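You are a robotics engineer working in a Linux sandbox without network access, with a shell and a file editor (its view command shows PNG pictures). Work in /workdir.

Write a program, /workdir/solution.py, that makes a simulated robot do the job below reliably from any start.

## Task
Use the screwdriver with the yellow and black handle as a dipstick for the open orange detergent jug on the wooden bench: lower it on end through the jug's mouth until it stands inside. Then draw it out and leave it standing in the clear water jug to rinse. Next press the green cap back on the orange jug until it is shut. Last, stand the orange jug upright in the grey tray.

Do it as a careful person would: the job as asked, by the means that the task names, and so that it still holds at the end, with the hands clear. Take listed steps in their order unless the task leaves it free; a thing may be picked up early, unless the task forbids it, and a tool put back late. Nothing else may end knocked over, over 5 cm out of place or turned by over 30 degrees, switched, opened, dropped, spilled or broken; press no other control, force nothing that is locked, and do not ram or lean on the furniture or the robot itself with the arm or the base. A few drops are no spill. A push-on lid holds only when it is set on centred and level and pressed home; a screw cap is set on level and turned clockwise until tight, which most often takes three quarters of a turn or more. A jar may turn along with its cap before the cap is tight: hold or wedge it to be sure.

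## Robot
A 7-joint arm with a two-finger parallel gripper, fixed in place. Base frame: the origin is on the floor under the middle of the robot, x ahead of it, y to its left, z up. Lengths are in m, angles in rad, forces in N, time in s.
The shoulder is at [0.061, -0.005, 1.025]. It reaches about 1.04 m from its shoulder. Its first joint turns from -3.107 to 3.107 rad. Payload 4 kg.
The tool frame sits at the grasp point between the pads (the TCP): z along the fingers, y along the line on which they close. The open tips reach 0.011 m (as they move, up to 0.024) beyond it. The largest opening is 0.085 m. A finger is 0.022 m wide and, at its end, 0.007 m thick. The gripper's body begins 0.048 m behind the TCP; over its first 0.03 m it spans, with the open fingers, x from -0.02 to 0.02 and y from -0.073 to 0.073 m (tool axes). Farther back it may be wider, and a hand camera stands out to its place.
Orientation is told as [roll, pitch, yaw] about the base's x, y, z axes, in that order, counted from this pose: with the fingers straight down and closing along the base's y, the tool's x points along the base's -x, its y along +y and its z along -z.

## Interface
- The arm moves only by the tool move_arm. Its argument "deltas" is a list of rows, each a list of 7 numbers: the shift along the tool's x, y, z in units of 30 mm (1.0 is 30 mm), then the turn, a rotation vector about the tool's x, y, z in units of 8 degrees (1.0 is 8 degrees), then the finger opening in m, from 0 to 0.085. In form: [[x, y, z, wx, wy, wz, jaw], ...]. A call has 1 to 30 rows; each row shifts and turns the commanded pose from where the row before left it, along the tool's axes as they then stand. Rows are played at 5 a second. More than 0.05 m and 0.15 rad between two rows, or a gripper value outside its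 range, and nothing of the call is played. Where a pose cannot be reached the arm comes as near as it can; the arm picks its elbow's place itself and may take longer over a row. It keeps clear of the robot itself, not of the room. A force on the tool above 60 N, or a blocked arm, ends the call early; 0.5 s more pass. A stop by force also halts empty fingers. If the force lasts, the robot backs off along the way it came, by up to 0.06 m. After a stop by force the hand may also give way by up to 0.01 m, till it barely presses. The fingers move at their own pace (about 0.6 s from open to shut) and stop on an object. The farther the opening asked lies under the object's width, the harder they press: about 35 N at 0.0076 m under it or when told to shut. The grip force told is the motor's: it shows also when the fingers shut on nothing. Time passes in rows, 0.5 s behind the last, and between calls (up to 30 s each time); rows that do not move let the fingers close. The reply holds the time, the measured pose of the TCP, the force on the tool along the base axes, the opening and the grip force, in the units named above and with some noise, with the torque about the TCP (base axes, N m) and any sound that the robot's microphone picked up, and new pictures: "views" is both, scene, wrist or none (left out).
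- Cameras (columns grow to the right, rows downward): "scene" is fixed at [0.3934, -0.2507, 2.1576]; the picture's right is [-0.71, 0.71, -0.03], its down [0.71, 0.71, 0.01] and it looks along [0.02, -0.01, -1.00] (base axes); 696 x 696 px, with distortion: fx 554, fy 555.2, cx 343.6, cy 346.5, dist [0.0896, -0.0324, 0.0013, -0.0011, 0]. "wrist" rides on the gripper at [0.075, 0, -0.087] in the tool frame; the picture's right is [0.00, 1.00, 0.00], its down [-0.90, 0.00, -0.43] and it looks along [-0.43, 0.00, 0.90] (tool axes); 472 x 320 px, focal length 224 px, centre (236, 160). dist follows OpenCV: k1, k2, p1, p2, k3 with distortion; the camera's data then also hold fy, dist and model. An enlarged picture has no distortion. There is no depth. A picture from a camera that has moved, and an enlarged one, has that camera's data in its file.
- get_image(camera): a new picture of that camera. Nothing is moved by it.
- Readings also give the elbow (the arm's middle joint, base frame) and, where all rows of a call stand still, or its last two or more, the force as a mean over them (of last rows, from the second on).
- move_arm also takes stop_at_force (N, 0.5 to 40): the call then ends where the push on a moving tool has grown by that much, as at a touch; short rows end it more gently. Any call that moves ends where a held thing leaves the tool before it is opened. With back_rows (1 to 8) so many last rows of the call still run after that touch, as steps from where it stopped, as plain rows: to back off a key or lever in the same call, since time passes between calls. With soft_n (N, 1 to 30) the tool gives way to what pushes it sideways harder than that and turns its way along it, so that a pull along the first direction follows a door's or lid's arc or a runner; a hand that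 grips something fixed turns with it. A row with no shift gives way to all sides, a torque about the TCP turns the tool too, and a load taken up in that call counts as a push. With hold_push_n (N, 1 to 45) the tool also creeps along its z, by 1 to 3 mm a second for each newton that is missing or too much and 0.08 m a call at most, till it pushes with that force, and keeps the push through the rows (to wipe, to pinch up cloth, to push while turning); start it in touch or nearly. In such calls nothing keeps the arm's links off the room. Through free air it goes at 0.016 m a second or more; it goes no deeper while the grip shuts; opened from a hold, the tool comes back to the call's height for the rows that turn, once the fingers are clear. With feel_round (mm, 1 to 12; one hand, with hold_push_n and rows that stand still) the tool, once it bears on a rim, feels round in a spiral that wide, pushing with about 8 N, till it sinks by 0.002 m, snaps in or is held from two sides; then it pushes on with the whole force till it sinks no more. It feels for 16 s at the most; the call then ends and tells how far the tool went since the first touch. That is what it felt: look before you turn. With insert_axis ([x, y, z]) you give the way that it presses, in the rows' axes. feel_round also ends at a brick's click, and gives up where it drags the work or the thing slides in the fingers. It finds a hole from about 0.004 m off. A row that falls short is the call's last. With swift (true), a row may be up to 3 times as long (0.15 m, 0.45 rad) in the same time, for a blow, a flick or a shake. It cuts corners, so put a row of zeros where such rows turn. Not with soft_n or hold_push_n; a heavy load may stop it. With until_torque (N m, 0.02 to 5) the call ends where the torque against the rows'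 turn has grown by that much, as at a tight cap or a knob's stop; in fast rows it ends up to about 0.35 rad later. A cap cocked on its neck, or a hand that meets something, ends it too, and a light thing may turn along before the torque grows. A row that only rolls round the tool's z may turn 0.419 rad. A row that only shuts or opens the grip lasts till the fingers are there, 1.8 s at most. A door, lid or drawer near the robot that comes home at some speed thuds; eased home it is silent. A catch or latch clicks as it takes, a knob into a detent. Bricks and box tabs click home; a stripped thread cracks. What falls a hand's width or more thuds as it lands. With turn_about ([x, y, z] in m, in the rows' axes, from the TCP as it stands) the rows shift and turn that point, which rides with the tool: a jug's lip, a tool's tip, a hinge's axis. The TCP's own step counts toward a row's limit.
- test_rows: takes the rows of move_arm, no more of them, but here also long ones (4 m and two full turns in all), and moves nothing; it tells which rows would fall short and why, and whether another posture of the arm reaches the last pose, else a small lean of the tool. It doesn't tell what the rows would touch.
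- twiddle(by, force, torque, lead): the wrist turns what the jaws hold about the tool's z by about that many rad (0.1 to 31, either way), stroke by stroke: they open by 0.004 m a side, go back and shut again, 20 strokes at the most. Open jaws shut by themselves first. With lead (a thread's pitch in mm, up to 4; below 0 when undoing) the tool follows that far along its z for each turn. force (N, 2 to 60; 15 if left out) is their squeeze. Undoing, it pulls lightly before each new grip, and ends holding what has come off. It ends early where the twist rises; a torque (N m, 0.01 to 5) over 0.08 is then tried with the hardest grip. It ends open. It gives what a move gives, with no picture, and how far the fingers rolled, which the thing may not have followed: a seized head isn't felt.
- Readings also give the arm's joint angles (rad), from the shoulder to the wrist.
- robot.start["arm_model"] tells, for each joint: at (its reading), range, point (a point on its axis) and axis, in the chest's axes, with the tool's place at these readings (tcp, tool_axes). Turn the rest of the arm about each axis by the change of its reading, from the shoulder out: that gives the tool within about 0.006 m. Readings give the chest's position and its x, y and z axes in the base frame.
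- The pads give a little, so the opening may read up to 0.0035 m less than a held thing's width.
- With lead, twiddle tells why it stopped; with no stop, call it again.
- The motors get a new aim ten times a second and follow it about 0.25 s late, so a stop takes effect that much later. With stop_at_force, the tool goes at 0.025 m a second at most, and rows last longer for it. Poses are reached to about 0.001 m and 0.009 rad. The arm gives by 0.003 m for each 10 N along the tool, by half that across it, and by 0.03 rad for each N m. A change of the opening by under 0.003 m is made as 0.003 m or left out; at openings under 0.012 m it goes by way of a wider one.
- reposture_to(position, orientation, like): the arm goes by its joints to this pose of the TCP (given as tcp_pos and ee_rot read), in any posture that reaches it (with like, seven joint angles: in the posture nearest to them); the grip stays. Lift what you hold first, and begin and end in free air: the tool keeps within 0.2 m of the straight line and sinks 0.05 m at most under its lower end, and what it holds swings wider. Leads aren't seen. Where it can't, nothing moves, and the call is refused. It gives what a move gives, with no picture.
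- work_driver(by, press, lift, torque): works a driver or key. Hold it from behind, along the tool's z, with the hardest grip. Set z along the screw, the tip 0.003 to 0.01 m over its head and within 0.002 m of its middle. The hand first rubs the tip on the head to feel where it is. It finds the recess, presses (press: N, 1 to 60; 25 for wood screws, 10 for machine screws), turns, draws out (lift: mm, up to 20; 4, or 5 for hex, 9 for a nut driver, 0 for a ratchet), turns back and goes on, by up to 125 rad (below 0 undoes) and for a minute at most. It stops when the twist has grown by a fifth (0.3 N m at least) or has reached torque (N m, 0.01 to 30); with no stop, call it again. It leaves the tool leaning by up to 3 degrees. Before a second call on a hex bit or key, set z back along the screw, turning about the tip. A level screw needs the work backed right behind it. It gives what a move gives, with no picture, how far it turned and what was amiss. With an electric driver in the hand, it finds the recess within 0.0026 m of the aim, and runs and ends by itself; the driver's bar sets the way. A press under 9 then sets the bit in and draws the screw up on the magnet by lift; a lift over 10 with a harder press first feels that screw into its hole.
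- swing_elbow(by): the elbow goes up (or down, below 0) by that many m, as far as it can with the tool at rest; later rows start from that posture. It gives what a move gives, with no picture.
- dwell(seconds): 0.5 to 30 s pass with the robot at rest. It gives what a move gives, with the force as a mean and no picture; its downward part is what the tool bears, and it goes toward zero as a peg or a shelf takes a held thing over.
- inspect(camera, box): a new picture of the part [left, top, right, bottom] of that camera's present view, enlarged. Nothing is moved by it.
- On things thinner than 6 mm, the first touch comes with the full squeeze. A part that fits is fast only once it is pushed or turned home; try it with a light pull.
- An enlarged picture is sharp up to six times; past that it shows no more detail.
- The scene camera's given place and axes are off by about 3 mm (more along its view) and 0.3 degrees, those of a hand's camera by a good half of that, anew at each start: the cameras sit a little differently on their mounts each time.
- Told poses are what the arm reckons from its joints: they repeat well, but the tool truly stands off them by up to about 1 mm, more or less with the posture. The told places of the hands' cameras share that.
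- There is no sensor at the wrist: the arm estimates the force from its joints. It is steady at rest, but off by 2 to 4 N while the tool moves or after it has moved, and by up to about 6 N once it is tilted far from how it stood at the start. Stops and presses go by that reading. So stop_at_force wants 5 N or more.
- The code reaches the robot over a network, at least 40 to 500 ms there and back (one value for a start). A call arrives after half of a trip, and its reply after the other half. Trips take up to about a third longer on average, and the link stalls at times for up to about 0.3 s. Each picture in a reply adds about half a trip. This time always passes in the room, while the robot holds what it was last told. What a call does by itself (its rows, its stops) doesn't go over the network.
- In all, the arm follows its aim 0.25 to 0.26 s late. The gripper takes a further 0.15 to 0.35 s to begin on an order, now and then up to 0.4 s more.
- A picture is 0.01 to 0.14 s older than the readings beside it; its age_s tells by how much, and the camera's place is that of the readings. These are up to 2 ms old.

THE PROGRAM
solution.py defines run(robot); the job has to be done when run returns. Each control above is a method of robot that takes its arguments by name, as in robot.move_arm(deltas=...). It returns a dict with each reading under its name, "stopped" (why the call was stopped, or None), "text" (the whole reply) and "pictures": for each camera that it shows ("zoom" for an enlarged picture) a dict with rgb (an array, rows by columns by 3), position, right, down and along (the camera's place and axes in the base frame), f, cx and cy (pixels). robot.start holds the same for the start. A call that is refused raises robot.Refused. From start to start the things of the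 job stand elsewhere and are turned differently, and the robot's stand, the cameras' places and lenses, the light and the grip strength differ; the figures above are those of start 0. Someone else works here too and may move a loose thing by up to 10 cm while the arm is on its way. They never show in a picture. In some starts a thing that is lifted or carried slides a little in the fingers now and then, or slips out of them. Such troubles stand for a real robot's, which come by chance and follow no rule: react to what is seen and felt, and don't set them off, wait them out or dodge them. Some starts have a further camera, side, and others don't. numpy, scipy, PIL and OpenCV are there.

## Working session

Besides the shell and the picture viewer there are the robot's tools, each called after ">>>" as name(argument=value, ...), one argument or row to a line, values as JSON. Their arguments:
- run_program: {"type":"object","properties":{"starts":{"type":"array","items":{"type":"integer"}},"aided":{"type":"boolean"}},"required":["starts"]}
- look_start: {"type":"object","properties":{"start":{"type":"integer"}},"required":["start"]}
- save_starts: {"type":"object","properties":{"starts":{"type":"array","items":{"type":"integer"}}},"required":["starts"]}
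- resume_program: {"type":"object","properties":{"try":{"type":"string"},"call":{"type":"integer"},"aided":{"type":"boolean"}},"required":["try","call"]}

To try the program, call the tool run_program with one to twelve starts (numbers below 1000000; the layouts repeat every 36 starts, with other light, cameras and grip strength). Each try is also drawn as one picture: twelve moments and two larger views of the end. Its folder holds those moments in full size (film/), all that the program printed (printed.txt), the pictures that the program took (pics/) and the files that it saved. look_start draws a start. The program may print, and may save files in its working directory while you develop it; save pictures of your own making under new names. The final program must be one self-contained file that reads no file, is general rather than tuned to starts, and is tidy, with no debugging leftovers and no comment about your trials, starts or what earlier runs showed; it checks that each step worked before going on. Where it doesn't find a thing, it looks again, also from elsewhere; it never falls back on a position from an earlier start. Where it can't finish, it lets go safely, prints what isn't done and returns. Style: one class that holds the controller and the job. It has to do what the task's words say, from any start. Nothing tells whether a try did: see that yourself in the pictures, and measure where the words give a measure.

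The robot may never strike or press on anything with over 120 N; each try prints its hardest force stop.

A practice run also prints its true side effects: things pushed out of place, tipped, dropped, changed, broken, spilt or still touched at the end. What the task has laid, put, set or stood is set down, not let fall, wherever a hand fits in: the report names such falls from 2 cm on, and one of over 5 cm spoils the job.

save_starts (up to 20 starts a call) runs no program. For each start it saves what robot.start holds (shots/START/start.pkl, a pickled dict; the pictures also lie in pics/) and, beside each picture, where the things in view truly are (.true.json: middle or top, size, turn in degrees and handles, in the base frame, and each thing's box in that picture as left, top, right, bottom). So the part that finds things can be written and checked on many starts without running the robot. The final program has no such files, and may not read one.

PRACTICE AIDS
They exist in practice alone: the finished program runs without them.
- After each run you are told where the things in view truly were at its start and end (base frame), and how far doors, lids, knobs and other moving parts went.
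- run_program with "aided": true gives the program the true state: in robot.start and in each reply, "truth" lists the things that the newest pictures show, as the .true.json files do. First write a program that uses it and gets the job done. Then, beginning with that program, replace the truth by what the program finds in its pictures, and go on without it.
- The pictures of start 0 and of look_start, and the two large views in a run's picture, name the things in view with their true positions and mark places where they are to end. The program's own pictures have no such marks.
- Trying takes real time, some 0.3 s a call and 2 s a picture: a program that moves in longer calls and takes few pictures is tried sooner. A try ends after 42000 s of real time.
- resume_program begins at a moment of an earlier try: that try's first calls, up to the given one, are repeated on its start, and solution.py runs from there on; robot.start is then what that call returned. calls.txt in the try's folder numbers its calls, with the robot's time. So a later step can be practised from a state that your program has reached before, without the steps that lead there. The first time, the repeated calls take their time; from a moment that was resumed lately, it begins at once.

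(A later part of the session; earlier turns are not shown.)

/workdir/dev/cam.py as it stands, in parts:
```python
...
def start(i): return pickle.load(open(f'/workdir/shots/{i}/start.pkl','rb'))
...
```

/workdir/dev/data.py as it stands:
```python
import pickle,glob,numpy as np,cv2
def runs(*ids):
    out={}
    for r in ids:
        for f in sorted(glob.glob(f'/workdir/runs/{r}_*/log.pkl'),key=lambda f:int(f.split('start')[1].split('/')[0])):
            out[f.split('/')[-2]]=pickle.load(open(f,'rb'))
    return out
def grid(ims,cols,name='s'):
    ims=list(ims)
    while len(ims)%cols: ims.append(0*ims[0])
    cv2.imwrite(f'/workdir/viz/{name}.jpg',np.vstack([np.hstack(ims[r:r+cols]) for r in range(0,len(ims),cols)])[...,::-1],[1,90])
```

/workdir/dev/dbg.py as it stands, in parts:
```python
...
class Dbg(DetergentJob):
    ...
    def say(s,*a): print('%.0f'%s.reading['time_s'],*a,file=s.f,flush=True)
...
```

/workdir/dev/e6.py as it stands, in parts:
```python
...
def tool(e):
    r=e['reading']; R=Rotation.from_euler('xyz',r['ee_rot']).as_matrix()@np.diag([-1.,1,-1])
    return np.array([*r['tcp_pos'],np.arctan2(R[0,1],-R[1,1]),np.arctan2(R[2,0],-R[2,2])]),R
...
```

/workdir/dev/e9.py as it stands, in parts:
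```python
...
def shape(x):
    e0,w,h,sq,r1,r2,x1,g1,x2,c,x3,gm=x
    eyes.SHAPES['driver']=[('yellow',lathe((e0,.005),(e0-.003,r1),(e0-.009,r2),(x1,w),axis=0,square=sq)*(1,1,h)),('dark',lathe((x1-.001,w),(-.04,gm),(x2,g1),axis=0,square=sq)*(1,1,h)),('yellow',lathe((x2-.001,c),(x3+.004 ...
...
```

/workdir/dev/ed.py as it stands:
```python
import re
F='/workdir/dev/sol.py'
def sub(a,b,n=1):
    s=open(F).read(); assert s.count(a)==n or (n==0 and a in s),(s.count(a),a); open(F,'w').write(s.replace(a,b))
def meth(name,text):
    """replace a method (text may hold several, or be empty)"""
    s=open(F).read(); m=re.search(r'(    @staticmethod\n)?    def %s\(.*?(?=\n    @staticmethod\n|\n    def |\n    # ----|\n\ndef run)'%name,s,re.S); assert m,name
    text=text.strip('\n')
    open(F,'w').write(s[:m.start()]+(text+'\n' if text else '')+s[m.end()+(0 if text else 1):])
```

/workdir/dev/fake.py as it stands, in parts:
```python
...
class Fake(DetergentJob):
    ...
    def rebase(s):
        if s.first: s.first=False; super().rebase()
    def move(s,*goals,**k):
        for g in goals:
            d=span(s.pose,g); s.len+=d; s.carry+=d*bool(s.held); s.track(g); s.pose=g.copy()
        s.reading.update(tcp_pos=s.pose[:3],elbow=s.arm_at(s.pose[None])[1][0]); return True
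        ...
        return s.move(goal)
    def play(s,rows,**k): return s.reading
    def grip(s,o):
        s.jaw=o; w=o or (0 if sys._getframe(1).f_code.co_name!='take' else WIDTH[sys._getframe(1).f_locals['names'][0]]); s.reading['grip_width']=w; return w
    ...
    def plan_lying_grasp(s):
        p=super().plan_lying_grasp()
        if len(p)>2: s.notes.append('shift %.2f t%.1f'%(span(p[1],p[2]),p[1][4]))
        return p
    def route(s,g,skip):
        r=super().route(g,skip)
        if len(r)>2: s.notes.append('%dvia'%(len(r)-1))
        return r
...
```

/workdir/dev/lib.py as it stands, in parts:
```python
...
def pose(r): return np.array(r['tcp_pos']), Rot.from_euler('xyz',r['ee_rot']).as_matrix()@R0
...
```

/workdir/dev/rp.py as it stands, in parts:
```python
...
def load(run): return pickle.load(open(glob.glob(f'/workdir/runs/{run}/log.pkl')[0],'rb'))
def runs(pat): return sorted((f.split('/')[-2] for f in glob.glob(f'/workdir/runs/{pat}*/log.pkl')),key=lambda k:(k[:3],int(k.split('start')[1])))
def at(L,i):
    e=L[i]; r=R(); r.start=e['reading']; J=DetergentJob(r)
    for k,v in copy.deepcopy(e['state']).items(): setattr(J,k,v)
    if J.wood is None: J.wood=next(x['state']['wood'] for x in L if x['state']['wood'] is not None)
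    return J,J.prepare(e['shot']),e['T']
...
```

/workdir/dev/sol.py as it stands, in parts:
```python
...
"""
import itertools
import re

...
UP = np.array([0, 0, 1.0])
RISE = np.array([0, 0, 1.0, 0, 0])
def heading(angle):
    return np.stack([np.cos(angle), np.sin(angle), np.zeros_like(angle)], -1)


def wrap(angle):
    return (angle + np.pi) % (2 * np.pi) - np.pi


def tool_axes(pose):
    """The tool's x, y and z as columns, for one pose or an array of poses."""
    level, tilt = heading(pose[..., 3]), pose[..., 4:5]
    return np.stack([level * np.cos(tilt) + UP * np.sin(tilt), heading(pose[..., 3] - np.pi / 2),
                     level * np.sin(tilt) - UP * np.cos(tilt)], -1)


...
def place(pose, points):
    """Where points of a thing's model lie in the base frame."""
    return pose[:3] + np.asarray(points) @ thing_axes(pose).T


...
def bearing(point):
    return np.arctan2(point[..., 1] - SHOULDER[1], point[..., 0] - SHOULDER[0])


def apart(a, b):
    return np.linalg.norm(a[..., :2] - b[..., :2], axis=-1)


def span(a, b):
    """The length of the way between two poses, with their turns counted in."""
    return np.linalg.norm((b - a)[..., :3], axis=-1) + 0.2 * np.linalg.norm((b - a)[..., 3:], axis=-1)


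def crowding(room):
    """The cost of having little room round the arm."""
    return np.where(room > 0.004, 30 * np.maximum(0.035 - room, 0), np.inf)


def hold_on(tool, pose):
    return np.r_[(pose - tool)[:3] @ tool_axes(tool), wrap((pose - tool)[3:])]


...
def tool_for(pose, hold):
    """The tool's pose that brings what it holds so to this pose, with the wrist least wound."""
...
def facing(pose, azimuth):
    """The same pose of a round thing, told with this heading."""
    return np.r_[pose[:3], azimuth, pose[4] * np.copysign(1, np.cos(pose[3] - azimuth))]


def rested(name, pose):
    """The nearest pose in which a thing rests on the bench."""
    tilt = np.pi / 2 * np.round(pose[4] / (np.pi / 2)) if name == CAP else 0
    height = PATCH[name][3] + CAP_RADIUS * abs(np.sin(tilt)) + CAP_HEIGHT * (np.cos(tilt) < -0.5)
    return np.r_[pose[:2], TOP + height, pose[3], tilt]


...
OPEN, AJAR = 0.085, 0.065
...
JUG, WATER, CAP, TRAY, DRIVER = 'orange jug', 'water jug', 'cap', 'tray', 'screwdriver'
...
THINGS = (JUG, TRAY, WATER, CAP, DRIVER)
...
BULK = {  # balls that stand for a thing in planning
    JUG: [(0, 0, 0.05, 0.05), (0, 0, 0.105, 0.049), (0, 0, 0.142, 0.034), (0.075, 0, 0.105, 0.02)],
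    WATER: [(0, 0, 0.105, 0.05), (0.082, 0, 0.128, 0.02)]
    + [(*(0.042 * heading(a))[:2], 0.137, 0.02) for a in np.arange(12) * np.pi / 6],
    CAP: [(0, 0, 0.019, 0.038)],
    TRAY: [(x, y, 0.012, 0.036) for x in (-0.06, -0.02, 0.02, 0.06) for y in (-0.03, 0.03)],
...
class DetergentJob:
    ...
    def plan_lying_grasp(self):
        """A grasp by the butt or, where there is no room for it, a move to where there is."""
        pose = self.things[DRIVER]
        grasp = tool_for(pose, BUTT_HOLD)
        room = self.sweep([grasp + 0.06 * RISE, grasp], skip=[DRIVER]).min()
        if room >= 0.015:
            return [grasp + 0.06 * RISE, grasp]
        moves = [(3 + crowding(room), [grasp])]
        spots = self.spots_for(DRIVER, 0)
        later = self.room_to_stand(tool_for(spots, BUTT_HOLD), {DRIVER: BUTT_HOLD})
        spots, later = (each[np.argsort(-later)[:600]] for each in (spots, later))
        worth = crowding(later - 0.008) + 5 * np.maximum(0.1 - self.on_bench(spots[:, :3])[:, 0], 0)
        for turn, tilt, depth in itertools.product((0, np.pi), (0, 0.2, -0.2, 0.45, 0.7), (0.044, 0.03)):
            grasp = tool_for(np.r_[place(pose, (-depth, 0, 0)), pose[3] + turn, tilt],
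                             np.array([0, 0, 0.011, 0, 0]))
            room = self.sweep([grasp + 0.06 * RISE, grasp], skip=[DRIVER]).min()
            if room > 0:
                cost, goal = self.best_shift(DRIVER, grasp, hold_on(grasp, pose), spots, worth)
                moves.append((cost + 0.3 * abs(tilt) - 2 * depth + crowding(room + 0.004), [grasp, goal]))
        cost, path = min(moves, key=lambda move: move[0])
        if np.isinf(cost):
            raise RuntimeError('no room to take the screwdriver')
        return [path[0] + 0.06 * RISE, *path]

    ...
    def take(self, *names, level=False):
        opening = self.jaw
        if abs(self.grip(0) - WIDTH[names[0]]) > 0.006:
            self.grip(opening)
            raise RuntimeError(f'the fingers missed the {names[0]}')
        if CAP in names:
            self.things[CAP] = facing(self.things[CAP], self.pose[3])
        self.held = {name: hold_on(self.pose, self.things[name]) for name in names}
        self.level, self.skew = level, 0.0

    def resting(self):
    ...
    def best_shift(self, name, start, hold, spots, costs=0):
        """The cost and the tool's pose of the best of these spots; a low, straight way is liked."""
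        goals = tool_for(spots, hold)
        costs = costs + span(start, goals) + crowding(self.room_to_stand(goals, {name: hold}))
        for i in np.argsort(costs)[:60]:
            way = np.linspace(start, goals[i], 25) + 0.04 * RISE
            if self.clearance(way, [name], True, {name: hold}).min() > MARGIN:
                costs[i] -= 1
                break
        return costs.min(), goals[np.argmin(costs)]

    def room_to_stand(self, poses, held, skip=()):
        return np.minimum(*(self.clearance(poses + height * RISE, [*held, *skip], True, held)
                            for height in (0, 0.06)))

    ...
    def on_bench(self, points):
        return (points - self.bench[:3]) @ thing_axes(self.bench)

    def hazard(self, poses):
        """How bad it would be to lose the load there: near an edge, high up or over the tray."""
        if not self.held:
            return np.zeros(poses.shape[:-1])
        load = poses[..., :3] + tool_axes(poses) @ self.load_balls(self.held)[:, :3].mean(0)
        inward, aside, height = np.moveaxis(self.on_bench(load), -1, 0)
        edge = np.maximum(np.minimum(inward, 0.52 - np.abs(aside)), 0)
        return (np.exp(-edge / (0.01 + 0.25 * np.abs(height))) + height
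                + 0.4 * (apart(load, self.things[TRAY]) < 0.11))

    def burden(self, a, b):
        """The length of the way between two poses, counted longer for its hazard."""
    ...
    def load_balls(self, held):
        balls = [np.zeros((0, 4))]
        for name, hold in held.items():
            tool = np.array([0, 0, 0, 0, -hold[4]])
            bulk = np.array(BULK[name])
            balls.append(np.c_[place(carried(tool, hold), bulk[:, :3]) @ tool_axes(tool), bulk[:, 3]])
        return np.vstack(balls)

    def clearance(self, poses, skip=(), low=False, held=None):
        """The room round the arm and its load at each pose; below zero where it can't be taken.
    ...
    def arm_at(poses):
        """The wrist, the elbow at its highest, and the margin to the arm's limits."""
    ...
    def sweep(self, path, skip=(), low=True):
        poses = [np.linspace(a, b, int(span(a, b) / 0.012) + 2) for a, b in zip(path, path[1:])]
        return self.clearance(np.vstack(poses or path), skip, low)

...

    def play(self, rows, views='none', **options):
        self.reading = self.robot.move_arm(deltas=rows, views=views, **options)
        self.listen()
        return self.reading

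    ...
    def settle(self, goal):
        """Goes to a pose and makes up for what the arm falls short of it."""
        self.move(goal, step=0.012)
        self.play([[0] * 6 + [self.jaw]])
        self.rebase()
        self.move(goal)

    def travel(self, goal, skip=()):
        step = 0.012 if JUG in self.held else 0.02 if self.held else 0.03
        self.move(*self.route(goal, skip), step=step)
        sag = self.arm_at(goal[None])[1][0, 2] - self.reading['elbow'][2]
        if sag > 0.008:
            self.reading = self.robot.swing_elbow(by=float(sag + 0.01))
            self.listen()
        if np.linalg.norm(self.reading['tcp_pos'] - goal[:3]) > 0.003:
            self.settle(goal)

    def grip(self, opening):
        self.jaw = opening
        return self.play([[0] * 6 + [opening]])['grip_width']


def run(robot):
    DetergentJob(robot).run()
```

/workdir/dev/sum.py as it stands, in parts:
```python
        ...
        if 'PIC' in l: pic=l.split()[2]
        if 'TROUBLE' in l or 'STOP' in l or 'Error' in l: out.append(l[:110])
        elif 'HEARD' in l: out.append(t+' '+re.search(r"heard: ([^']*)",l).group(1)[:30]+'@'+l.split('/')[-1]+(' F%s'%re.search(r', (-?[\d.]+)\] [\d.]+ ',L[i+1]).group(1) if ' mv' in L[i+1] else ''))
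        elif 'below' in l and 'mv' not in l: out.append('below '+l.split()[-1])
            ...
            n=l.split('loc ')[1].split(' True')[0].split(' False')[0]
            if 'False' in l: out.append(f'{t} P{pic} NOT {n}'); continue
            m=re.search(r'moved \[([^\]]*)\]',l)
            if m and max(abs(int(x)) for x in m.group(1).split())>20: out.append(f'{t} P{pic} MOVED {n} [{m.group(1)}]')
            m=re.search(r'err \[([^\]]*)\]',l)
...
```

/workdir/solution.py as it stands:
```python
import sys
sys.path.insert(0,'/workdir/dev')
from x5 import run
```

View /workdir/viz/s.jpg

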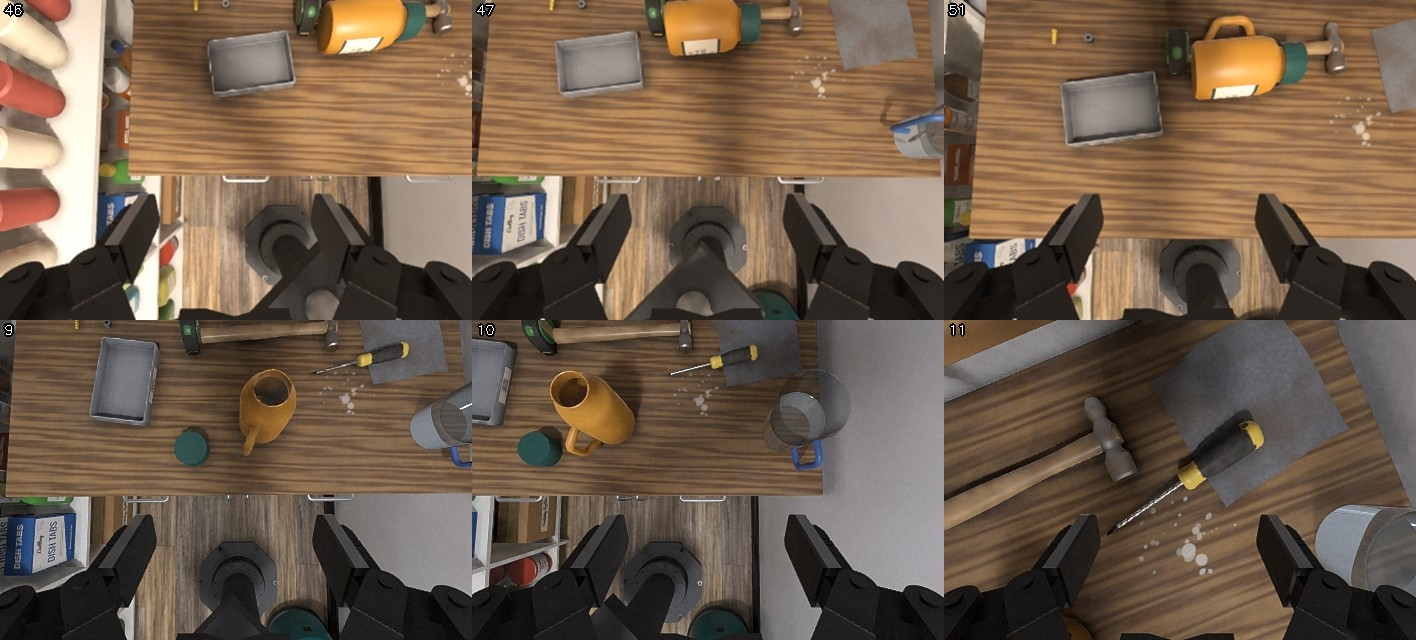

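```bash
cd /workdir/dev; for r in ../runs/0{11,12,17,19,21}_*; do echo -n "$(basename $r):$(grep -c swing $r/calls.txt) "; done; echo; python - <<'E'
from rp import *
import cam
print([(j['range']) for j in cam.start(0)['arm_model']['joints']] if 'joints' in cam.start(0)['arm_model'] else cam.start(0)['arm_model'])
for r in runs('019')+runs('021'):
    L=load(r)
    if not L: continue
    Q=np.array([e['reading']['joint angles'] for e in L]); print(r,'q1',Q[:,0].min().round(1),Q[:,0].max().round(1),'q2',Q[:,1].min().round(2),'q3',Q[:,2].min().round(1),Q[:,2].max().round(1),'q5',Q[:,4].min().round(1),Q[:,4].max().round(1),'q7',Q[:,6].min().round(1),Q[:,6].max().round(1))
L=load('021_start47')
for i,e in enumerate(L[:32]): print(i,'%.0f'%e['reading']['time_s'],np.round(e['reading']['joint angles'],2),np.round(e['reading']['elbow'],2),e['tag'][-30:])
E
```

```text
011_start15:3 011_start16:6 011_start17:3 011_start18:2 011_start19:11 011_start20:2 012_start21:8 012_start22:1 012_start23:8 012_start24:9 012_start25:11 012_start26:3 012_start27:3 012_start28:3 017_start21:9 017_start29:3 017_start30:5 017_start31:2 017_start32:2 017_start33:7 017_start34:57 017_start35:21 019_start34:16 019_start36:4 019_start37:2 019_start38:5 019_start39:5 019_start40:0 019_start41:10 019_start42:5 021_start40:15 021_start43:8 021_start44:14 021_start45:14 021_start46:15 021_start47:14 
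{'at': [0.20403, 0.03857, 0.50999, 1.21091, -0.01868, 1.89578, -2.84209], 'range': [[-3.05433, 3.05433], [-2.19911, 2.19911], [-3.05433, 3.05433], [0.03491, 2.53073], [-3.05433, 3.05433], [-2.04204, 2.04204], [-3.05433, 3.05433]], 'point': [[0.06, 0.0, -0.1284], [0.0611, -0.0053, 0.0], [0.0703, -0.0099, 0.2102], [0.0802, -0.0021, 0.4203], [0.2707, -0.0543, 0.487], [0.3667, -0.0837, 0.5209], [0.3668, -0.0838, 0.3535]], 'axis': [[0.0, 0.0, 1.0], [-0.2025, 0.9793, 0.0], [-0.0377, -0.0078, -0.9993], [0.3009, 0.9535, -0.0188], [-0.9052, 0.2794, -0.3204], [0.2953, 0.9554, -0.0012], [-0.0007, 0.0015, 1.0]], 'slides': [False, False, False, False, False, False, False], 'tcp': [0.367, -0.084, 0.2114], 'tool_axes': [[-1.0, 0.0002, -0.0007], [0.0002, 1.0, -0.0015], [0.0007, -0.0015, -1.0]]}
019_start34 q1 0.9 2.8 q2 -0.48 q3 1.9 2.8 q5 -0.3 0.7 q7 -0.9 1.8
019_start36 q1 -1.3 0.4 q2 -0.22 q3 -0.5 0.9 q5 -0.7 1.1 q7 -1.6 2.5
019_start37 q1 -1.9 -0.1 q2 -0.26 q3 -0.9 0.9 q5 -1.7 1.0 q7 -1.3 2.3
019_start38 q1 -0.9 2.0 q2 -0.5 q3 -0.1 2.7 q5 -1.1 0.9 q7 -1.3 1.9
019_start39 q1 -1.1 0.0 q2 -0.2 q3 -0.4 1.0 q5 -1.3 0.8 q7 -1.2 1.8
019_start41 q1 0.0 2.7 q2 -0.73 q3 0.2 2.8 q5 -0.2 1.4 q7 -1.8 2.3
019_start42 q1 -1.3 0.1 q2 -0.21 q3 -0.5 0.8 q5 -0.8 1.2 q7 -1.8 1.7
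021_start40 q1 -2.4 0.7 q2 -0.48 q3 -1.8 1.9 q5 -0.7 1.5 q7 -2.4 1.7
021_start43 q1 -1.2 2.4 q2 -0.98 q3 0.0 2.7 q5 -0.7 0.5 q7 -2.0 1.0
021_start44 q1 -1.4 2.6 q2 -0.55 q3 -0.2 2.7 q5 -0.7 0.6 q7 -0.8 1.0
021_start45 q1 -1.8 0.6 q2 -0.4 q3 -1.4 1.1 q5 -1.4 1.2 q7 -1.8 2.5
021_start46 q1 -1.8 0.3 q2 -0.21 q3 -0.3 0.9 q5 -0.7 1.2 q7 -2.2 1.3
021_start47 q1 -2.4 2.6 q2 -0.45 q3 -1.2 2.9 q5 -1.0 1.1 q7 -2.0 2.4
0 8 [-0.14  0.07 -0.14  1.21  0.37  1.48 -0.74] [ 0.09 -0.01  1.44] survey
1 12 [-0.44 -0.18  0.4   1.42  0.04  1.36  0.06] [-0.01  0.02  1.44] survey
2 18 [-1.24  0.24  0.71  1.04 -0.62  1.64  0.99] [ 0.09 -0.1   1.43] survey
3 26 [-0.78  0.17  0.67  1.82 -0.21  0.75  0.2 ] [ 0.11 -0.06  1.44] ke_driver/pick_up/look_down_at
4 37 [-1.5   0.85  0.09  1.06 -0.55  1.76  2.41] [ 0.08 -0.32  1.3 ] n/take_driver/pick_up/approach
5 61 [-1.06 -0.01  0.19  1.98  0.01  0.73 -0.01] [0.05 0.   1.45] ke_driver/pick_up/look_down_at
6 69 [-0.77  0.3  -0.02  1.87  0.53  1.01  1.33] [ 0.15 -0.09  1.43] n/take_driver/pick_up/approach
7 87 [-0.32 -0.   -0.44  1.28  0.4   1.52 -0.85] [ 0.05 -0.    1.45] survey
8 91 [-0.57 -0.29  0.25  1.5   0.04  1.4   0.05] [-0.04  0.06  1.43] survey
9 96 [-0.91  0.21  1.24  1.17 -0.71  1.72  1.17] [ 0.11 -0.08  1.43] survey
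10 104 [-0.45 -0.05  0.77  2.    0.06  0.73 -0.06] [0.04 0.   1.45] ke_driver/pick_up/look_down_at
11 112 [-0.31  0.34  0.57  1.87  0.31  0.95  1.53] [ 0.2  -0.05  1.42] n/take_driver/pick_up/approach
12 120 [-0.3   0.37  0.59  1.92  0.3   0.87  1.52] [ 0.2  -0.05  1.42] ip/stand_driver_in/take_driver
13 134 [-0.23  0.48  0.52  0.95  0.22  1.68 -1.33] [ 0.25 -0.05  1.4 ] stand_driver_in/look_aslant_at
14 140 [-0.07  0.12  0.62  1.62  1.04  0.89 -1.39] [ 0.11 -0.01  1.44] dip/stand_driver_in
15 160 [-0.02  0.14  0.6   1.93  1.08  0.79 -1.67] [ 0.12 -0.01  1.44] dip/stand_driver_in
16 163 [-0.04  0.16  0.61  1.9   1.04  0.78 -1.63] [ 0.13 -0.01  1.44] iver/draw_driver_from/approach
17 192 [ 0.39 -0.02  0.26  1.3   0.41  1.53 -0.86] [ 0.06 -0.01  1.45] survey
18 199 [-0.36 -0.31  0.35  1.51  0.13  1.41 -0.04] [-0.06  0.04  1.43] survey
19 205 [ 0.43 -0.21  2.02  1.16 -0.2   1.54  0.83] [-0.01 -0.05  1.44] survey
20 223 [ 1.89  0.15  2.06  1.32  0.17  1.47 -0.62] [0.05 0.07 1.44] survey
21 227 [ 1.62  0.3   2.92  1.51 -0.31  1.47  0.47] [0.07 0.13 1.43] survey
22 231 [ 0.8  -0.14  2.58  1.15 -0.36  1.58  0.96] [ 0.04 -0.05  1.44] survey
23 245 [ 0.48  0.65  1.18  1.95  0.96  0.76 -2.02] [0.29 0.11 1.36] iver/draw_driver_from/approach
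24 263 [ 0.23  0.35  1.07  1.52  0.87  0.97 -1.44] [0.21 0.02 1.42] se/stand_driver_in/take_driver
25 271 [-1.    0.53  0.52  0.86  0.12  1.56 -0.98] [ 0.17 -0.18  1.39] stand_driver_in/look_aslant_at
26 280 [-2.36  0.4  -0.54  1.42 -1.04  0.68  1.44] [-0.06 -0.11  1.41] rinse/stand_driver_in
27 301 [-2.12  0.44 -0.28  1.45 -0.75  0.72  1.23] [-0.04 -0.15  1.41] rinse/stand_driver_in
28 308 [-1.39  0.08 -0.82  1.97  0.13  0.68 -0.12] [ 0.06 -0.03  1.44] /take_cap/pick_up/look_down_at
29 312 [-1.18  0.26 -0.67  2.03  0.41  0.48 -0.39] [ 0.09 -0.1   1.43] _jug/take_cap/pick_up/approach
30 319 [-0.99  0.35 -0.46  2.13  0.6   0.29 -0.56] [ 0.13 -0.12  1.42] shut_jug/take_cap
31 332 [-1.09  0.03 -1.23  1.27  0.43  1.53 -0.87] [ 0.05 -0.01  1.45] survey
```

```bash
cd /workdir/dev; python - <<'E'
from rp import *
for r in runs('01[1279]')+runs('021'):
    L=load(r)
    if not L: continue
    Q=np.array([e['reading']['joint angles'] for e in L]); tw=np.abs(Q[:,2])>1.45
    on=[f"{i}{L[i]['tag'][-9:]}({Q[i,1]:.2f},{Q[i,2]:.1f})" for i in range(len(L)) if tw[i] and (i==0 or not tw[i-1])]
    if on: print(r,int(tw.sum()),'/',len(L),*on[:4])
E
```

```text
011_start17 1 / 28 27survey(-0.19,2.0)
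011_start18 1 / 28 27survey(-0.20,2.1)
011_start19 29 / 31 2survey(-0.27,2.3)
011_start20 1 / 28 27survey(-0.14,1.6)
012_start21 27 / 27 0survey(-0.10,1.9)
012_start23 1 / 42 34survey(-0.26,2.3)
012_start24 29 / 31 2survey(-0.27,2.4)
012_start25 23 / 43 2survey(-0.27,2.3)
017_start21 31 / 31 0survey(-0.10,1.9)
017_start32 1 / 29 28survey(-0.20,1.9)
017_start33 15 / 31 2survey(-0.27,2.3) 30survey(-0.21,2.1)
017_start34 33 / 64 0survey(-0.08,1.9) 6survey(-0.20,2.0) 10survey(-0.19,2.1) 14survey(-0.19,2.0)
017_start35 133 / 133 0survey(-0.09,1.9)
019_start34 110 / 110 0survey(-0.08,1.9)
019_start38 12 / 29 0survey(-0.09,1.9) 28survey(-0.25,2.3)
019_start41 35 / 37 2survey(-0.27,2.3)
021_start40 3 / 58 23/approach(-0.41,-1.8) 57survey(-0.48,1.9)
021_start43 10 / 28 18survey(-0.33,2.4)
021_start44 12 / 48 36survey(-0.26,2.3)
021_start47 37 / 81 19survey(-0.21,2.0) 48survey(-0.20,2.1)
```

```bash
cd /workdir/dev; cat > p1.py <<'E'
from ed import *
meth('hazard','''
    def hazard(self, poses):
        """How bad it would be to lose the load there: near an edge, high up or over the tray."""
        if not self.held:
            return np.zeros(poses.shape[:-1])
        load = poses[..., :3] + tool_axes(poses) @ self.load_balls(self.held)[:, :3].mean(0)
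        inward, aside, height = np.moveaxis(self.on_bench(load), -1, 0)
        fall = np.abs(height - 0.11 * (JUG in self.held))
        edge = np.maximum(np.min([inward, 0.36 - inward, 0.52 - np.abs(aside)], 0), 0)
        return np.exp(-edge / (0.01 + 0.25 * fall)) + fall + 0.4 * (apart(load, self.things[TRAY]) < 0.11)
''')
meth('travel','''
    def travel(self, goal, skip=()):
        step = 0.012 if JUG in self.held else 0.02 if self.held else 0.03
        self.move(*self.route(goal, skip), step=step)
        self.keep_elbow_up()
        if np.linalg.norm(self.reading['tcp_pos'] - goal[:3]) > 0.003:
            self.settle(goal)

    def keep_elbow_up(self):
        """Raises the elbow and, where there is room, takes the twist out of the upper arm."""
        wrist, elbow, _ = self.arm_at(self.pose[None])
        sag = elbow[0, 2] - self.reading['elbow'][2]
        if sag > 0.008:
            self.note(self.robot.swing_elbow(by=float(min(sag + 0.01, 0.4))))
        _, lean, twist, *rest = self.reading['joint angles']
        if abs(twist) > 1.3 and abs(lean) < 0.35 and self.clearance(self.pose[None]) > 0.09:
            with contextlib.suppress(self.robot.Refused):
                self.note(self.robot.reposture_to(position=self.reading['tcp_pos'],
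                                                  orientation=self.reading['ee_rot'],
                                                  like=[float(bearing(wrist[0])), 0, 0, *rest]))
                self.rebase()
''')
meth('play','''
    def play(self, rows, views='none', **options):
        return self.note(self.robot.move_arm(deltas=rows, views=views, **options))
''')
meth('listen','''
    def note(self, reading):
        """Keeps a reply. The cap is heard to snap as it shuts, and to pop as it opens."""
        self.reading = reading
        for sound in re.findall(r'snap|pop', ' '.join(re.findall(r'heard:.*', reading['text']))):
            self.shut = sound == 'snap'
        return reading
''')
sub('import itertools\n','import contextlib\nimport itertools\n')
s=open('/workdir/dev/dbg.py').read()
s=s.replace("    def grip(s,o):","""    def keep_elbow_up(s):
        sag=s.arm_at(s.pose[None])[1][0,2]-s.reading['elbow'][2]; q=s.reading['joint angles']; super().keep_elbow_up()
        if sag>.06 or abs(q[2])>1.3: s.say('ELBOW sag %.2f q3 %.1f > %.1f'%(sag,q[2],s.reading['joint angles'][2]),s.reading['stopped'] or '')
    def grip(s,o):""")
open('/workdir/dev/dbg.py','w').write(s)
s=open('/workdir/dev/sum.py').read()
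s=s.replace("        elif 'HEARD' in l:","        elif 'ELBOW' in l: out.append(l.replace('ELBOW ','').strip())\n        elif 'HEARD' in l:").replace("if 'TROUBLE' in l or 'STOP' in l or 'Error' in l: out.append(l[:110])","if 'TROUBLE' in l or 'STOP' in l or 'Error' in l: out.append(l.split(';')[0][:90])").replace("if 'False' in l: out.append(f'{t} P{pic} NOT {n}'); continue","if 'False' in l:\n                if n!='water jug': out.append(f'{t} P{pic} NOT {n}')\n                continue")
open('/workdir/dev/sum.py','w').write(s)
s=open('/workdir/dev/fake.py').read()
s=s.replace("    def play(s,","    def keep_elbow_up(s): pass\n    def play(s,")
open('/workdir/dev/fake.py','w').write(s)
E
python p1.py; cat > d43.py <<'E'
from rp import *
L=load('021_start43'); J,v,T=at(L,12); J.reading=dict(J.reading,grip_width=OPEN)
g=np.random.default_rng(0); res=[]
def room(pose,turns,tilts):
    best=-1
    for turn,tilt,depth in itertools.product(turns,tilts,(.044,.03)):
        grasp=tool_for(np.r_[place(pose,(-depth,0,0)),pose[3]+turn,tilt],np.array([0,0,.011,0,0]))
        best=max(best,J.sweep([grasp+.06*RISE,grasp],skip=[DRIVER]).min())
    return best
T1=(0,.2,-.2,.45,.7); SK=(.6,-.6,np.pi+.6,np.pi-.6)
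p=J.things[DRIVER]; print(room(p,(0,np.pi),T1),room(p,SK,T1))
for k in range(250):
    x,y,a=g.uniform((.02,-.45,0),(.38,.45,7)); p=np.r_[place(J.bench,(x,y,.0155)),a,0]; p[:3]+=.044*heading(a)
    b=np.array(BULK[DRIVER]); P=place(p,b[:,:3])
    if any((apart(P[:,None],place(J.things[m],np.array(BULK[m])[:,:3]))-b[:,3:]-np.array(BULK[m])[:,3]).min()<-.005 for m in THINGS if m!=DRIVER): continue
    res.append((x,room(p,(0,np.pi),T1)>0,room(p,SK,T1)>0))
res=np.array(res,float)
for lo in (0,.1,.2,.26,.3): m=(res[:,0]>lo)&(res[:,0]<lo+(.1 if lo<.2 else .06)); print(lo,m.sum(),res[m,1].mean(),res[m,1:].max(1).mean())
E
timeout 300 python d43.py
```

```text
-0.08712552942168057 0.02253859100028393
0 34 0.8823529411764706 1.0
0.1 29 0.7931034482758621 0.896551724137931
0.2 15 0.5333333333333333 0.8
0.26 31 0.41935483870967744 0.7096774193548387
0.3 34 0.35294117647058826 0.7058823529411765
```

```bash
cd /workdir/dev; cat > p1.py <<'E'
from ed import *
sub('''def rested(name, pose):''','''def squared(pose, tool):
    """A lying screwdriver's pose once the pads have turned it square to them."""
    turn = wrap(2 * (tool[3] - pose[3])) / 2
    offset = Rotation.from_rotvec(turn * UP).apply((pose - tool)[:3])
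    return np.r_[tool[:3] + offset, pose[3] + turn, pose[4]]


def rested(name, pose):''')
sub('''        for turn, tilt, depth in itertools.product((0, np.pi), (0, 0.2, -0.2, 0.45, 0.7), (0.044, 0.03)):
            grasp = tool_for(np.r_[place(pose, (-depth, 0, 0)), pose[3] + turn, tilt],
                             np.array([0, 0, 0.011, 0, 0]))
            room = self.sweep([grasp + 0.06 * RISE, grasp], skip=[DRIVER]).min()
            if room > 0:
                cost, goal = self.best_shift(DRIVER, grasp, hold_on(grasp, pose), spots, worth)
                moves.append((cost + 0.3 * abs(tilt) - 2 * depth + crowding(room + 0.004), [grasp, goal]))
''','''        for skew, turn, tilt, depth in itertools.product((0, 0.5, -0.5), (0, np.pi),
                                                         (0, 0.2, -0.2, 0.45, 0.7), (0.044, 0.03)):
            grasp = tool_for(np.r_[place(pose, (-depth, 0, 0)), pose[3] + turn + skew, tilt],
                             np.array([0, 0, 0.011, 0, 0]))
            room = self.sweep([grasp + 0.06 * RISE, grasp], skip=[DRIVER]).min()
            cost = 4 * abs(skew) + 0.3 * abs(tilt) - 2 * depth + crowding(room + 0.004)
            if cost < min(each for each, _ in moves):
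                hold = hold_on(grasp, squared(pose, grasp))
                more, goal = self.best_shift(DRIVER, grasp, hold, spots, worth)
                moves.append((cost + more, [grasp, goal]))
''')
sub('''        costs = costs + span(start, goals) + crowding(self.room_to_stand(goals, {name: hold}))
''','''        costs = 1 + costs + span(start, goals) + crowding(self.room_to_stand(goals, {name: hold}))
''')
sub("moves = [(3 + crowding(room), [grasp])]","moves = [(4 + crowding(room), [grasp])]")
sub('''        if CAP in names:
            self.things[CAP] = facing(self.things[CAP], self.pose[3])
''','''        if CAP in names:
            self.things[CAP] = facing(self.things[CAP], self.pose[3])
        else:
            self.things[DRIVER] = squared(self.things[DRIVER], self.pose)
''')
E
python p1.py; python - <<'E'
from rp import *
L=load('021_start43'); J,v,T=at(L,12); J.reading=dict(J.reading,grip_width=AJAR); t=time.time(); print(J.plan_lying_grasp(),time.time()-t)
E
timeout 500 python fake.py 2; printf "import sys\nsys.path.insert(0,'/workdir/dev')\nfrom dbg import run\n" > ../solution.py
```

```text
[array([ 0.333, -0.807,  0.964, -1.647,  0.7  ]), array([ 0.333, -0.807,  0.904, -1.647,  0.7  ]), array([ 0.215, -0.601,  0.904, -3.151,  0.7  ])] 0.9972007274627686
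drv len 1.76 risk all 0.13 early 0.03 h early 0.059 off 0.023
drv2 len 1.55 risk all 0.17 early 0.11 h early 0.204 off 0.000
cap len 1.00 risk all 0.08 early 0.04 h early 0.080 off 0.000
```

>>> run_program(
  starts=[34,48,49,50,51,52,53,54,55,56],
  aided=true,
)

```text
start 34: the program ran to its end; ended at 283 s after 132 calls; force stops 0; side effects: none; picture: runs/022_start34/film.png
truly, at the start (base frame, m): flat screwdriver middle [0.308, -0.377, 0.895], turned 46.0 degrees; detergent jug middle [0.441, -0.419, 0.962], turned 109.0 degrees; water jug middle [0.237, -0.622, 0.955], turned -52.0 degrees; odds and ends tray middle [0.723, -0.154, 0.895], turned 51.0 degrees; detergent jug cap middle [0.511, -0.2, 0.899], turned 135.0 degrees
truly, at the end (base frame, m): flat screwdriver middle [0.219, -0.626, 0.988], turned 75.0 degrees; detergent jug middle [0.713, -0.144, 0.966], turned 87.0 degrees; water jug middle [0.237, -0.622, 0.955], turned -52.0 degrees; odds and ends tray middle [0.723, -0.154, 0.895], turned 51.0 degrees
truly, parts that move: hex nuts drawer slides from 0 (shut) to 105 (open) mm: 0 at the start, 0 to 0 on the way, 0 at the end; tap seals drawer slides from 0 (shut) to 105 (open) mm: 0 at the start, 0 to 0 on the way, 0 at the end; machine bolts drawer slides from 0 (shut) to 105 (open) mm: 0 at the start, 0 to 0 on the way, 0 at the end; wire nuts drawer slides from 0 (shut) to 105 (open) mm: 0 at the start, 0 to 0 on the way, 0 at the end; flat washers drawer slides from 0 (shut) to 105 (open) mm: 0 at the start, 0 to 0 on the way, 0 at the end; shelf pins drawer slides from 0 (shut) to 105 (open) mm: 0 at the start, 0 to 0 on the way, 0 at the end; bumpers drawer slides from 0 (shut) to 105 (open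) mm: -0 at the start, -0 to -0 on the way, -0 at the end; wall plugs drawer slides from 0 (shut) to 105 (open) mm: -0 at the start, -0 to -0 on the way, -0 at the end

start 48: the program ran to its end; ended at 262 s after 121 calls; force stops 0; side effects: none; picture: runs/022_start48/film.png
truly, at the start (base frame, m): flat screwdriver middle [0.325, -0.51, 0.895], turned -135.0 degrees; detergent jug middle [0.463, -0.351, 0.962], turned -114.0 degrees; water jug middle [0.396, -0.597, 0.955], turned 134.0 degrees; odds and ends tray middle [0.674, -0.141, 0.895], turned 65.0 degrees
truly, at the end (base frame, m): flat screwdriver middle [0.409, -0.635, 0.988], turned 95.0 degrees; detergent jug middle [0.67, -0.146, 0.966], turned -118.0 degrees; water jug middle [0.396, -0.597, 0.955], turned 134.0 degrees; odds and ends tray middle [0.674, -0.141, 0.895], turned 65.0 degrees
truly, parts that move: sandpaper drawer slides from 0 (shut) to 320 (open) mm: 0 at the start, 0 to 0 on the way, 0 at the end; end caps drawer slides from 0 (shut) to 105 (open) mm: 0 at the start, 0 to 0 on the way, 0 at the end; brass screws drawer slides from 0 (shut) to 105 (open) mm: 0 at the start, 0 to 0 on the way, 0 at the end; driver drawer slides from 0 (shut) to 320 (open) mm: 0 at the start, 0 to 0 on the way, 0 at the end; spacers drawer slides from 0 (shut) to 105 (open) mm: -0 at the start, -0 to -0 on the way, -0 at the end; hose washers drawer slides from 0 (shut) to 105 (open) mm: 0 at the start, 0 to 0 on the way, 0 at the end; wall plugs drawer slides from 0 (shut) to 105 (open) mm: -0 at the start, -0 to -0 on the way, -0 at the end; eye screws drawer slides from 0 (shut) to 105 (open) mm: 0 at the start, 0 to 0 on the way, 0 at the end

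start 49: the program ran to its end; ended at 311 s after 126 calls; force stops 0; side effects: none; picture: runs/022_start49/film.png
truly, at the start (base frame, m): flat screwdriver middle [0.276, -0.513, 0.895], turned 92.0 degrees; detergent jug middle [0.452, -0.386, 0.962], turned 139.0 degrees; water jug middle [0.074, -0.691, 0.955], turned -93.0 degrees; odds and ends tray middle [0.706, -0.211, 0.895], turned -134.0 degrees
truly, at the end (base frame, m): flat screwdriver middle [0.064, -0.687, 0.988], turned 67.0 degrees; detergent jug middle [0.692, -0.205, 0.966], turned -171.0 degrees; water jug middle [0.074, -0.691, 0.955], turned -93.0 degrees; odds and ends tray middle [0.706, -0.211, 0.895], turned -134.0 degrees
truly, parts that move: sandpaper drawer slides from 0 (shut) to 320 (open) mm: 0 at the start, 0 to 0 on the way, 0 at the end; end caps drawer slides from 0 (shut) to 105 (open) mm: 0 at the start, 0 to 0 on the way, 0 at the end; wall plugs drawer slides from 0 (shut) to 105 (open) mm: -0 at the start, -0 to -0 on the way, -0 at the end; hose washers drawer slides from 0 (shut) to 105 (open) mm: 0 at the start, 0 to 0 on the way, 0 at the end; flat washers drawer slides from 0 (shut) to 105 (open) mm: 0 at the start, 0 to 0 on the way, 0 at the end; shelf pins drawer slides from 0 (shut) to 105 (open) mm: 0 at the start, 0 to 0 on the way, 0 at the end; brass screws drawer slides from 0 (shut) to 105 (open) mm: 0 at the start, 0 to 0 on the way, 0 at the end; eye screws drawer slides from 0 (shut) to 105 (open) mm: 0 at the start, 0 to 0 on the way, 0 at the end

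start 50: the program ran to its end; ended at 307 s after 132 calls; force stops 0; side effects: none; picture: runs/022_start50/film.png
truly, at the start (base frame, m): flat screwdriver middle [0.272, -0.37, 0.895], turned 52.0 degrees; detergent jug middle [0.454, -0.264, 0.962], turned 133.0 degrees; water jug middle [0.291, -0.576, 0.955], turned -58.0 degrees; odds and ends tray middle [0.628, -0.078, 0.895], turned -46.0 degrees; detergent jug cap middle [0.537, -0.17, 0.899], turned 135.0 degrees
truly, at the end (base frame, m): flat screwdriver middle [0.275, -0.578, 0.988], turned 85.0 degrees; detergent jug middle [0.621, -0.074, 0.966], turned 135.0 degrees; water jug middle [0.291, -0.576, 0.955], turned -58.0 degrees; odds and ends tray middle [0.628, -0.078, 0.895], turned -46.0 degrees
truly, parts that move: tap seals drawer slides from 0 (shut) to 105 (open) mm: 0 at the start, 0 to 0 on the way, 0 at the end; cable clips drawer slides from 0 (shut) to 105 (open) mm: -0 at the start, -0 to -0 on the way, -0 at the end; bumpers drawer slides from 0 (shut) to 105 (open) mm: -0 at the start, -0 to -0 on the way, -0 at the end; flat washers drawer slides from 0 (shut) to 105 (open) mm: 0 at the start, 0 to 0 on the way, 0 at the end; shelf pins drawer slides from 0 (shut) to 105 (open) mm: 0 at the start, 0 to 0 on the way, 0 at the end; eye screws drawer slides from 0 (shut) to 105 (open) mm: 0 at the start, 0 to 0 on the way, 0 at the end; fender washers drawer slides from 0 (shut) to 105 (open) mm: 0 at the start, 0 to 0 on the way, 0 at the end; large plugs drawer slides from 0 (shut) to 105 (open) mm: 0 at the start, 0 to 0 on the way, 0 at the end

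start 51: the program ran to its end; ended at 264 s after 115 calls; force stops 0; side effects: none; picture: runs/022_start51/film.png
truly, at the start (base frame, m): flat screwdriver middle [0.353, -0.521, 0.895], turned -32.0 degrees; detergent jug middle [0.53, -0.378, 0.962], turned -39.0 degrees; water jug middle [0.211, -0.641, 0.955], turned 143.0 degrees; odds and ends tray middle [0.762, -0.126, 0.895], turned 103.0 degrees; detergent jug cap middle [0.547, -0.231, 0.899], turned 135.0 degrees
truly, at the end (base frame, m): flat screwdriver middle [0.223, -0.675, 0.988], turned 72.0 degrees; detergent jug middle [0.775, -0.128, 0.966], turned -43.0 degrees; water jug middle [0.211, -0.641, 0.955], turned 143.0 degrees; odds and ends tray middle [0.762, -0.126, 0.895], turned 103.0 degrees
truly, parts that move: wall plugs drawer slides from 0 (shut) to 105 (open) mm: -0 at the start, -0 to -0 on the way, -0 at the end; hose washers drawer slides from 0 (shut) to 105 (open) mm: 0 at the start, 0 to 0 on the way, 0 at the end; brass screws drawer slides from 0 (shut) to 105 (open) mm: 0 at the start, 0 to 0 on the way, 0 at the end; end caps drawer slides from 0 (shut) to 105 (open) mm: 0 at the start, 0 to 0 on the way, 0 at the end; sandpaper drawer slides from 0 (shut) to 320 (open) mm: 0 at the start, 0 to 0 on the way, 0 at the end; flat washers drawer slides from 0 (shut) to 105 (open) mm: 0 at the start, 0 to 0 on the way, 0 at the end; shelf pins drawer slides from 0 (shut) to 105 (open) mm: 0 at the start, 0 to 0 on the way, 0 at the end; eye screws drawer slides from 0 (shut) to 105 (open) mm: 0 at the start, 0 to 0 on the way, 0 at the end

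start 52: the program ran to its end; ended at 359 s after 159 calls; force stops 0; side effects: none; picture: runs/022_start52/film.png
truly, at the start (base frame, m): flat screwdriver middle [0.255, -0.491, 0.895], turned -58.0 degrees; detergent jug middle [0.344, -0.39, 0.962], turned 52.0 degrees; water jug middle [0.08, -0.729, 0.955], turned -29.0 degrees; odds and ends tray middle [0.714, -0.069, 0.895], turned -48.0 degrees
truly, at the end (base frame, m): flat screwdriver middle [0.066, -0.744, 0.989], turned 119.0 degrees; detergent jug middle [0.721, -0.053, 0.966], turned 100.0 degrees; water jug middle [0.08, -0.73, 0.955], turned -29.0 degrees; odds and ends tray middle [0.714, -0.069, 0.895], turned -48.0 degrees
truly, parts that move: machine bolts drawer slides from 0 (shut) to 105 (open) mm: 0 at the start, 0 to 0 on the way, 0 at the end; wire nuts drawer slides from 0 (shut) to 105 (open) mm: 0 at the start, 0 to 0 on the way, 0 at the end; wall plugs drawer slides from 0 (shut) to 105 (open) mm: -0 at the start, -0 to -0 on the way, -0 at the end; hose washers drawer slides from 0 (shut) to 105 (open) mm: 0 at the start, 0 to 0 on the way, 0 at the end; sandpaper drawer slides from 0 (shut) to 320 (open) mm: 0 at the start, 0 to 0 on the way, 0 at the end; end caps drawer slides from 0 (shut) to 105 (open) mm: 0 at the start, 0 to 0 on the way, 0 at the end; brass screws drawer slides from 0 (shut) to 105 (open) mm: 0 at the start, 0 to 0 on the way, 0 at the end; eye screws drawer slides from 0 (shut) to 105 (open) mm: 0 at the start, 0 to 0 on the way, 0 at the end
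273 Trouble: the cap and the orange jug slipped from the fingers

start 53: the program ran to its end; ended at 246 s after 115 calls; force stops 0; side effects: none; picture: runs/022_start53/film.png
truly, at the start (base frame, m): flat screwdriver middle [0.32, -0.42, 0.895], turned -104.0 degrees; detergent jug middle [0.546, -0.334, 0.962], turned 128.0 degrees; water jug middle [0.141, -0.594, 0.955], turned 135.0 degrees; odds and ends tray middle [0.769, -0.117, 0.895], turned -110.0 degrees; detergent jug cap middle [0.575, -0.203, 0.899], turned 135.0 degrees
truly, at the end (base frame, m): flat screwdriver middle [0.146, -0.63, 0.989], turned 69.0 degrees; detergent jug middle [0.757, -0.108, 0.966], turned 107.0 degrees; water jug middle [0.141, -0.594, 0.955], turned 136.0 degrees; odds and ends tray middle [0.769, -0.117, 0.895], turned -110.0 degrees
truly, parts that move: hex nuts drawer slides from 0 (shut) to 105 (open) mm: 0 at the start, 0 to 0 on the way, 0 at the end; tap seals drawer slides from 0 (shut) to 105 (open) mm: 0 at the start, 0 to 0 on the way, 0 at the end; machine bolts drawer slides from 0 (shut) to 105 (open) mm: 0 at the start, 0 to 0 on the way, 0 at the end; wire nuts drawer slides from 0 (shut) to 105 (open) mm: 0 at the start, 0 to 0 on the way, 0 at the end; flat washers drawer slides from 0 (shut) to 105 (open) mm: 0 at the start, 0 to 0 on the way, 0 at the end; shelf pins drawer slides from 0 (shut) to 105 (open) mm: 0 at the start, 0 to 0 on the way, 0 at the end; bumpers drawer slides from 0 (shut) to 105 (open) mm: -0 at the start, -0 to -0 on the way, -0 at the end; wall plugs drawer slides from 0 (shut) to 105 (open) mm: -0 at the start, -0 to -0 on the way, -0 at the end

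start 54: the program ran to its end; ended at 315 s after 133 calls; force stops 0; side effects: none; picture: runs/022_start54/film.png
truly, at the start (base frame, m): flat screwdriver middle [0.265, -0.368, 0.895], turned 41.0 degrees; detergent jug middle [0.382, -0.494, 0.962], turned 128.0 degrees; water jug middle [0.043, -0.616, 0.955], turned 133.0 degrees; odds and ends tray middle [0.637, -0.043, 0.895], turned -137.0 degrees; detergent jug cap middle [0.439, -0.268, 0.899], turned 135.0 degrees; hose washer middle [0.598, -0.513, 1.211], turned -139.0 degrees; wall plug middle [0.596, -0.515, 1.284], turned -127.0 degrees; hose washers drawer middle [0.616, -0.533, 1.224], slid to 0.0 (shut 0.0, open 0.105); end cap middle [0.595, -0.516, 1.079], turned -141.0 degrees; wall plugs drawer middle [0.616, -0.533, 1.294], slid to -0.0 (shut 0.0, open 0.105); brass screws drawer middle [0.616, -0.533, 1.154], slid to 0.0 (shut 0.0, open 0.105)
truly, at the end (base frame, m): flat screwdriver middle [0.045, -0.651, 0.988], turned 63.0 degrees; detergent jug middle [0.625, -0.033, 0.966], turned -170.0 degrees; water jug middle [0.043, -0.617, 0.955], turned 133.0 degrees; odds and ends tray middle [0.637, -0.043, 0.895], turned -137.0 degrees
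truly, parts that move: hose washers drawer slides from 0 (shut) to 105 (open) mm: 0 at the start, 0 to 0 on the way, 0 at the end; wall plugs drawer slides from 0 (shut) to 105 (open) mm: -0 at the start, -0 to -0 on the way, -0 at the end; brass screws drawer slides from 0 (shut) to 105 (open) mm: 0 at the start, 0 to 0 on the way, 0 at the end; machine bolts drawer slides from 0 (shut) to 105 (open) mm: 0 at the start, 0 to 0 on the way, 0 at the end; wire nuts drawer slides from 0 (shut) to 105 (open) mm: 0 at the start, 0 to 0 on the way, 0 at the end; hex nuts drawer slides from 0 (shut) to 105 (open) mm: 0 at the start, 0 to 0 on the way, 0 at the end; tap seals drawer slides from 0 (shut) to 105 (open) mm: 0 at the start, 0 to 0 on the way, 0 at the end; long screws drawer slides from 0 (shut) to 105 (open) mm: 0 at the start, 0 to 0 on the way, 0 at the end

start 55: the program ran to its end; ended at 274 s after 133 calls; force stops 0; side effects: none; picture: runs/022_start55/film.png
truly, at the start (base frame, m): flat screwdriver middle [0.315, -0.46, 0.895], turned 38.0 degrees; detergent jug middle [0.366, -0.594, 0.962], turned 75.0 degrees; water jug middle [0.149, -0.713, 0.955], turned -75.0 degrees; odds and ends tray middle [0.792, -0.242, 0.895], turned -66.0 degrees; detergent jug cap middle [0.519, -0.279, 0.899], turned 135.0 degrees
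truly, at the end (base frame, m): flat screwdriver middle [0.131, -0.711, 0.988], turned 73.0 degrees; detergent jug middle [0.79, -0.233, 0.966], turned 116.0 degrees; water jug middle [0.149, -0.713, 0.955], turned -75.0 degrees; odds and ends tray middle [0.792, -0.242, 0.895], turned -66.0 degrees
truly, parts that move: sandpaper drawer slides from 0 (shut) to 320 (open) mm: 0 at the start, 0 to 0 on the way, 0 at the end; end caps drawer slides from 0 (shut) to 105 (open) mm: 0 at the start, 0 to 0 on the way, 0 at the end; brass screws drawer slides from 0 (shut) to 105 (open) mm: 0 at the start, 0 to 0 on the way, 0 at the end; driver drawer slides from 0 (shut) to 320 (open) mm: 0 at the start, 0 to 0 on the way, 0 at the end; spacers drawer slides from 0 (shut) to 105 (open) mm: -0 at the start, -0 to -0 on the way, -0 at the end; large plugs drawer slides from 0 (shut) to 105 (open) mm: 0 at the start, 0 to 0 on the way, 0 at the end; eye screws drawer slides from 0 (shut) to 105 (open) mm: 0 at the start, 0 to 0 on the way, 0 at the end; bumpers drawer slides from 0 (shut) to 105 (open) mm: -0 at the start, -0 to -0 on the way, -0 at the end

start 56: the program ran to its end; ended at 306 s after 143 calls; force stops 0; side effects: none; picture: runs/022_start56/film.png
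truly, at the start (base frame, m): flat screwdriver middle [0.228, -0.412, 0.895], turned -135.0 degrees; detergent jug middle [0.325, -0.478, 0.962], turned -47.0 degrees; water jug middle [0.062, -0.597, 0.955], turned 51.0 degrees; odds and ends tray middle [0.665, -0.035, 0.895], turned -57.0 degrees
truly, at the end (base frame, m): flat screwdriver middle [0.034, -0.632, 0.989], turned 58.0 degrees; detergent jug middle [0.675, -0.039, 0.966], turned -39.0 degrees; water jug middle [0.062, -0.597, 0.955], turned 51.0 degrees; odds and ends tray middle [0.665, -0.035, 0.895], turned -57.0 degrees
truly, parts that move: hex nuts drawer slides from 0 (shut) to 105 (open) mm: 0 at the start, 0 to 0 on the way, 0 at the end; tap seals drawer slides from 0 (shut) to 105 (open) mm: 0 at the start, 0 to 0 on the way, 0 at the end; machine bolts drawer slides from 0 (shut) to 105 (open) mm: 0 at the start, 0 to 0 on the way, 0 at the end; wall plugs drawer slides from 0 (shut) to 105 (open) mm: -0 at the start, -0 to -0 on the way, -0 at the end; hose washers drawer slides from 0 (shut) to 105 (open) mm: 0 at the start, 0 to 0 on the way, 0 at the end; brass screws drawer slides from 0 (shut) to 105 (open) mm: 0 at the start, 0 to 0 on the way, 0 at the end; flat washers drawer slides from 0 (shut) to 105 (open) mm: 0 at the start, 0 to 0 on the way, 0 at the end; shelf pins drawer slides from 0 (shut) to 105 (open) mm: 0 at the start, 0 to 0 on the way, 0 at the end
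164 Trouble: the cap slipped from the fingers
```

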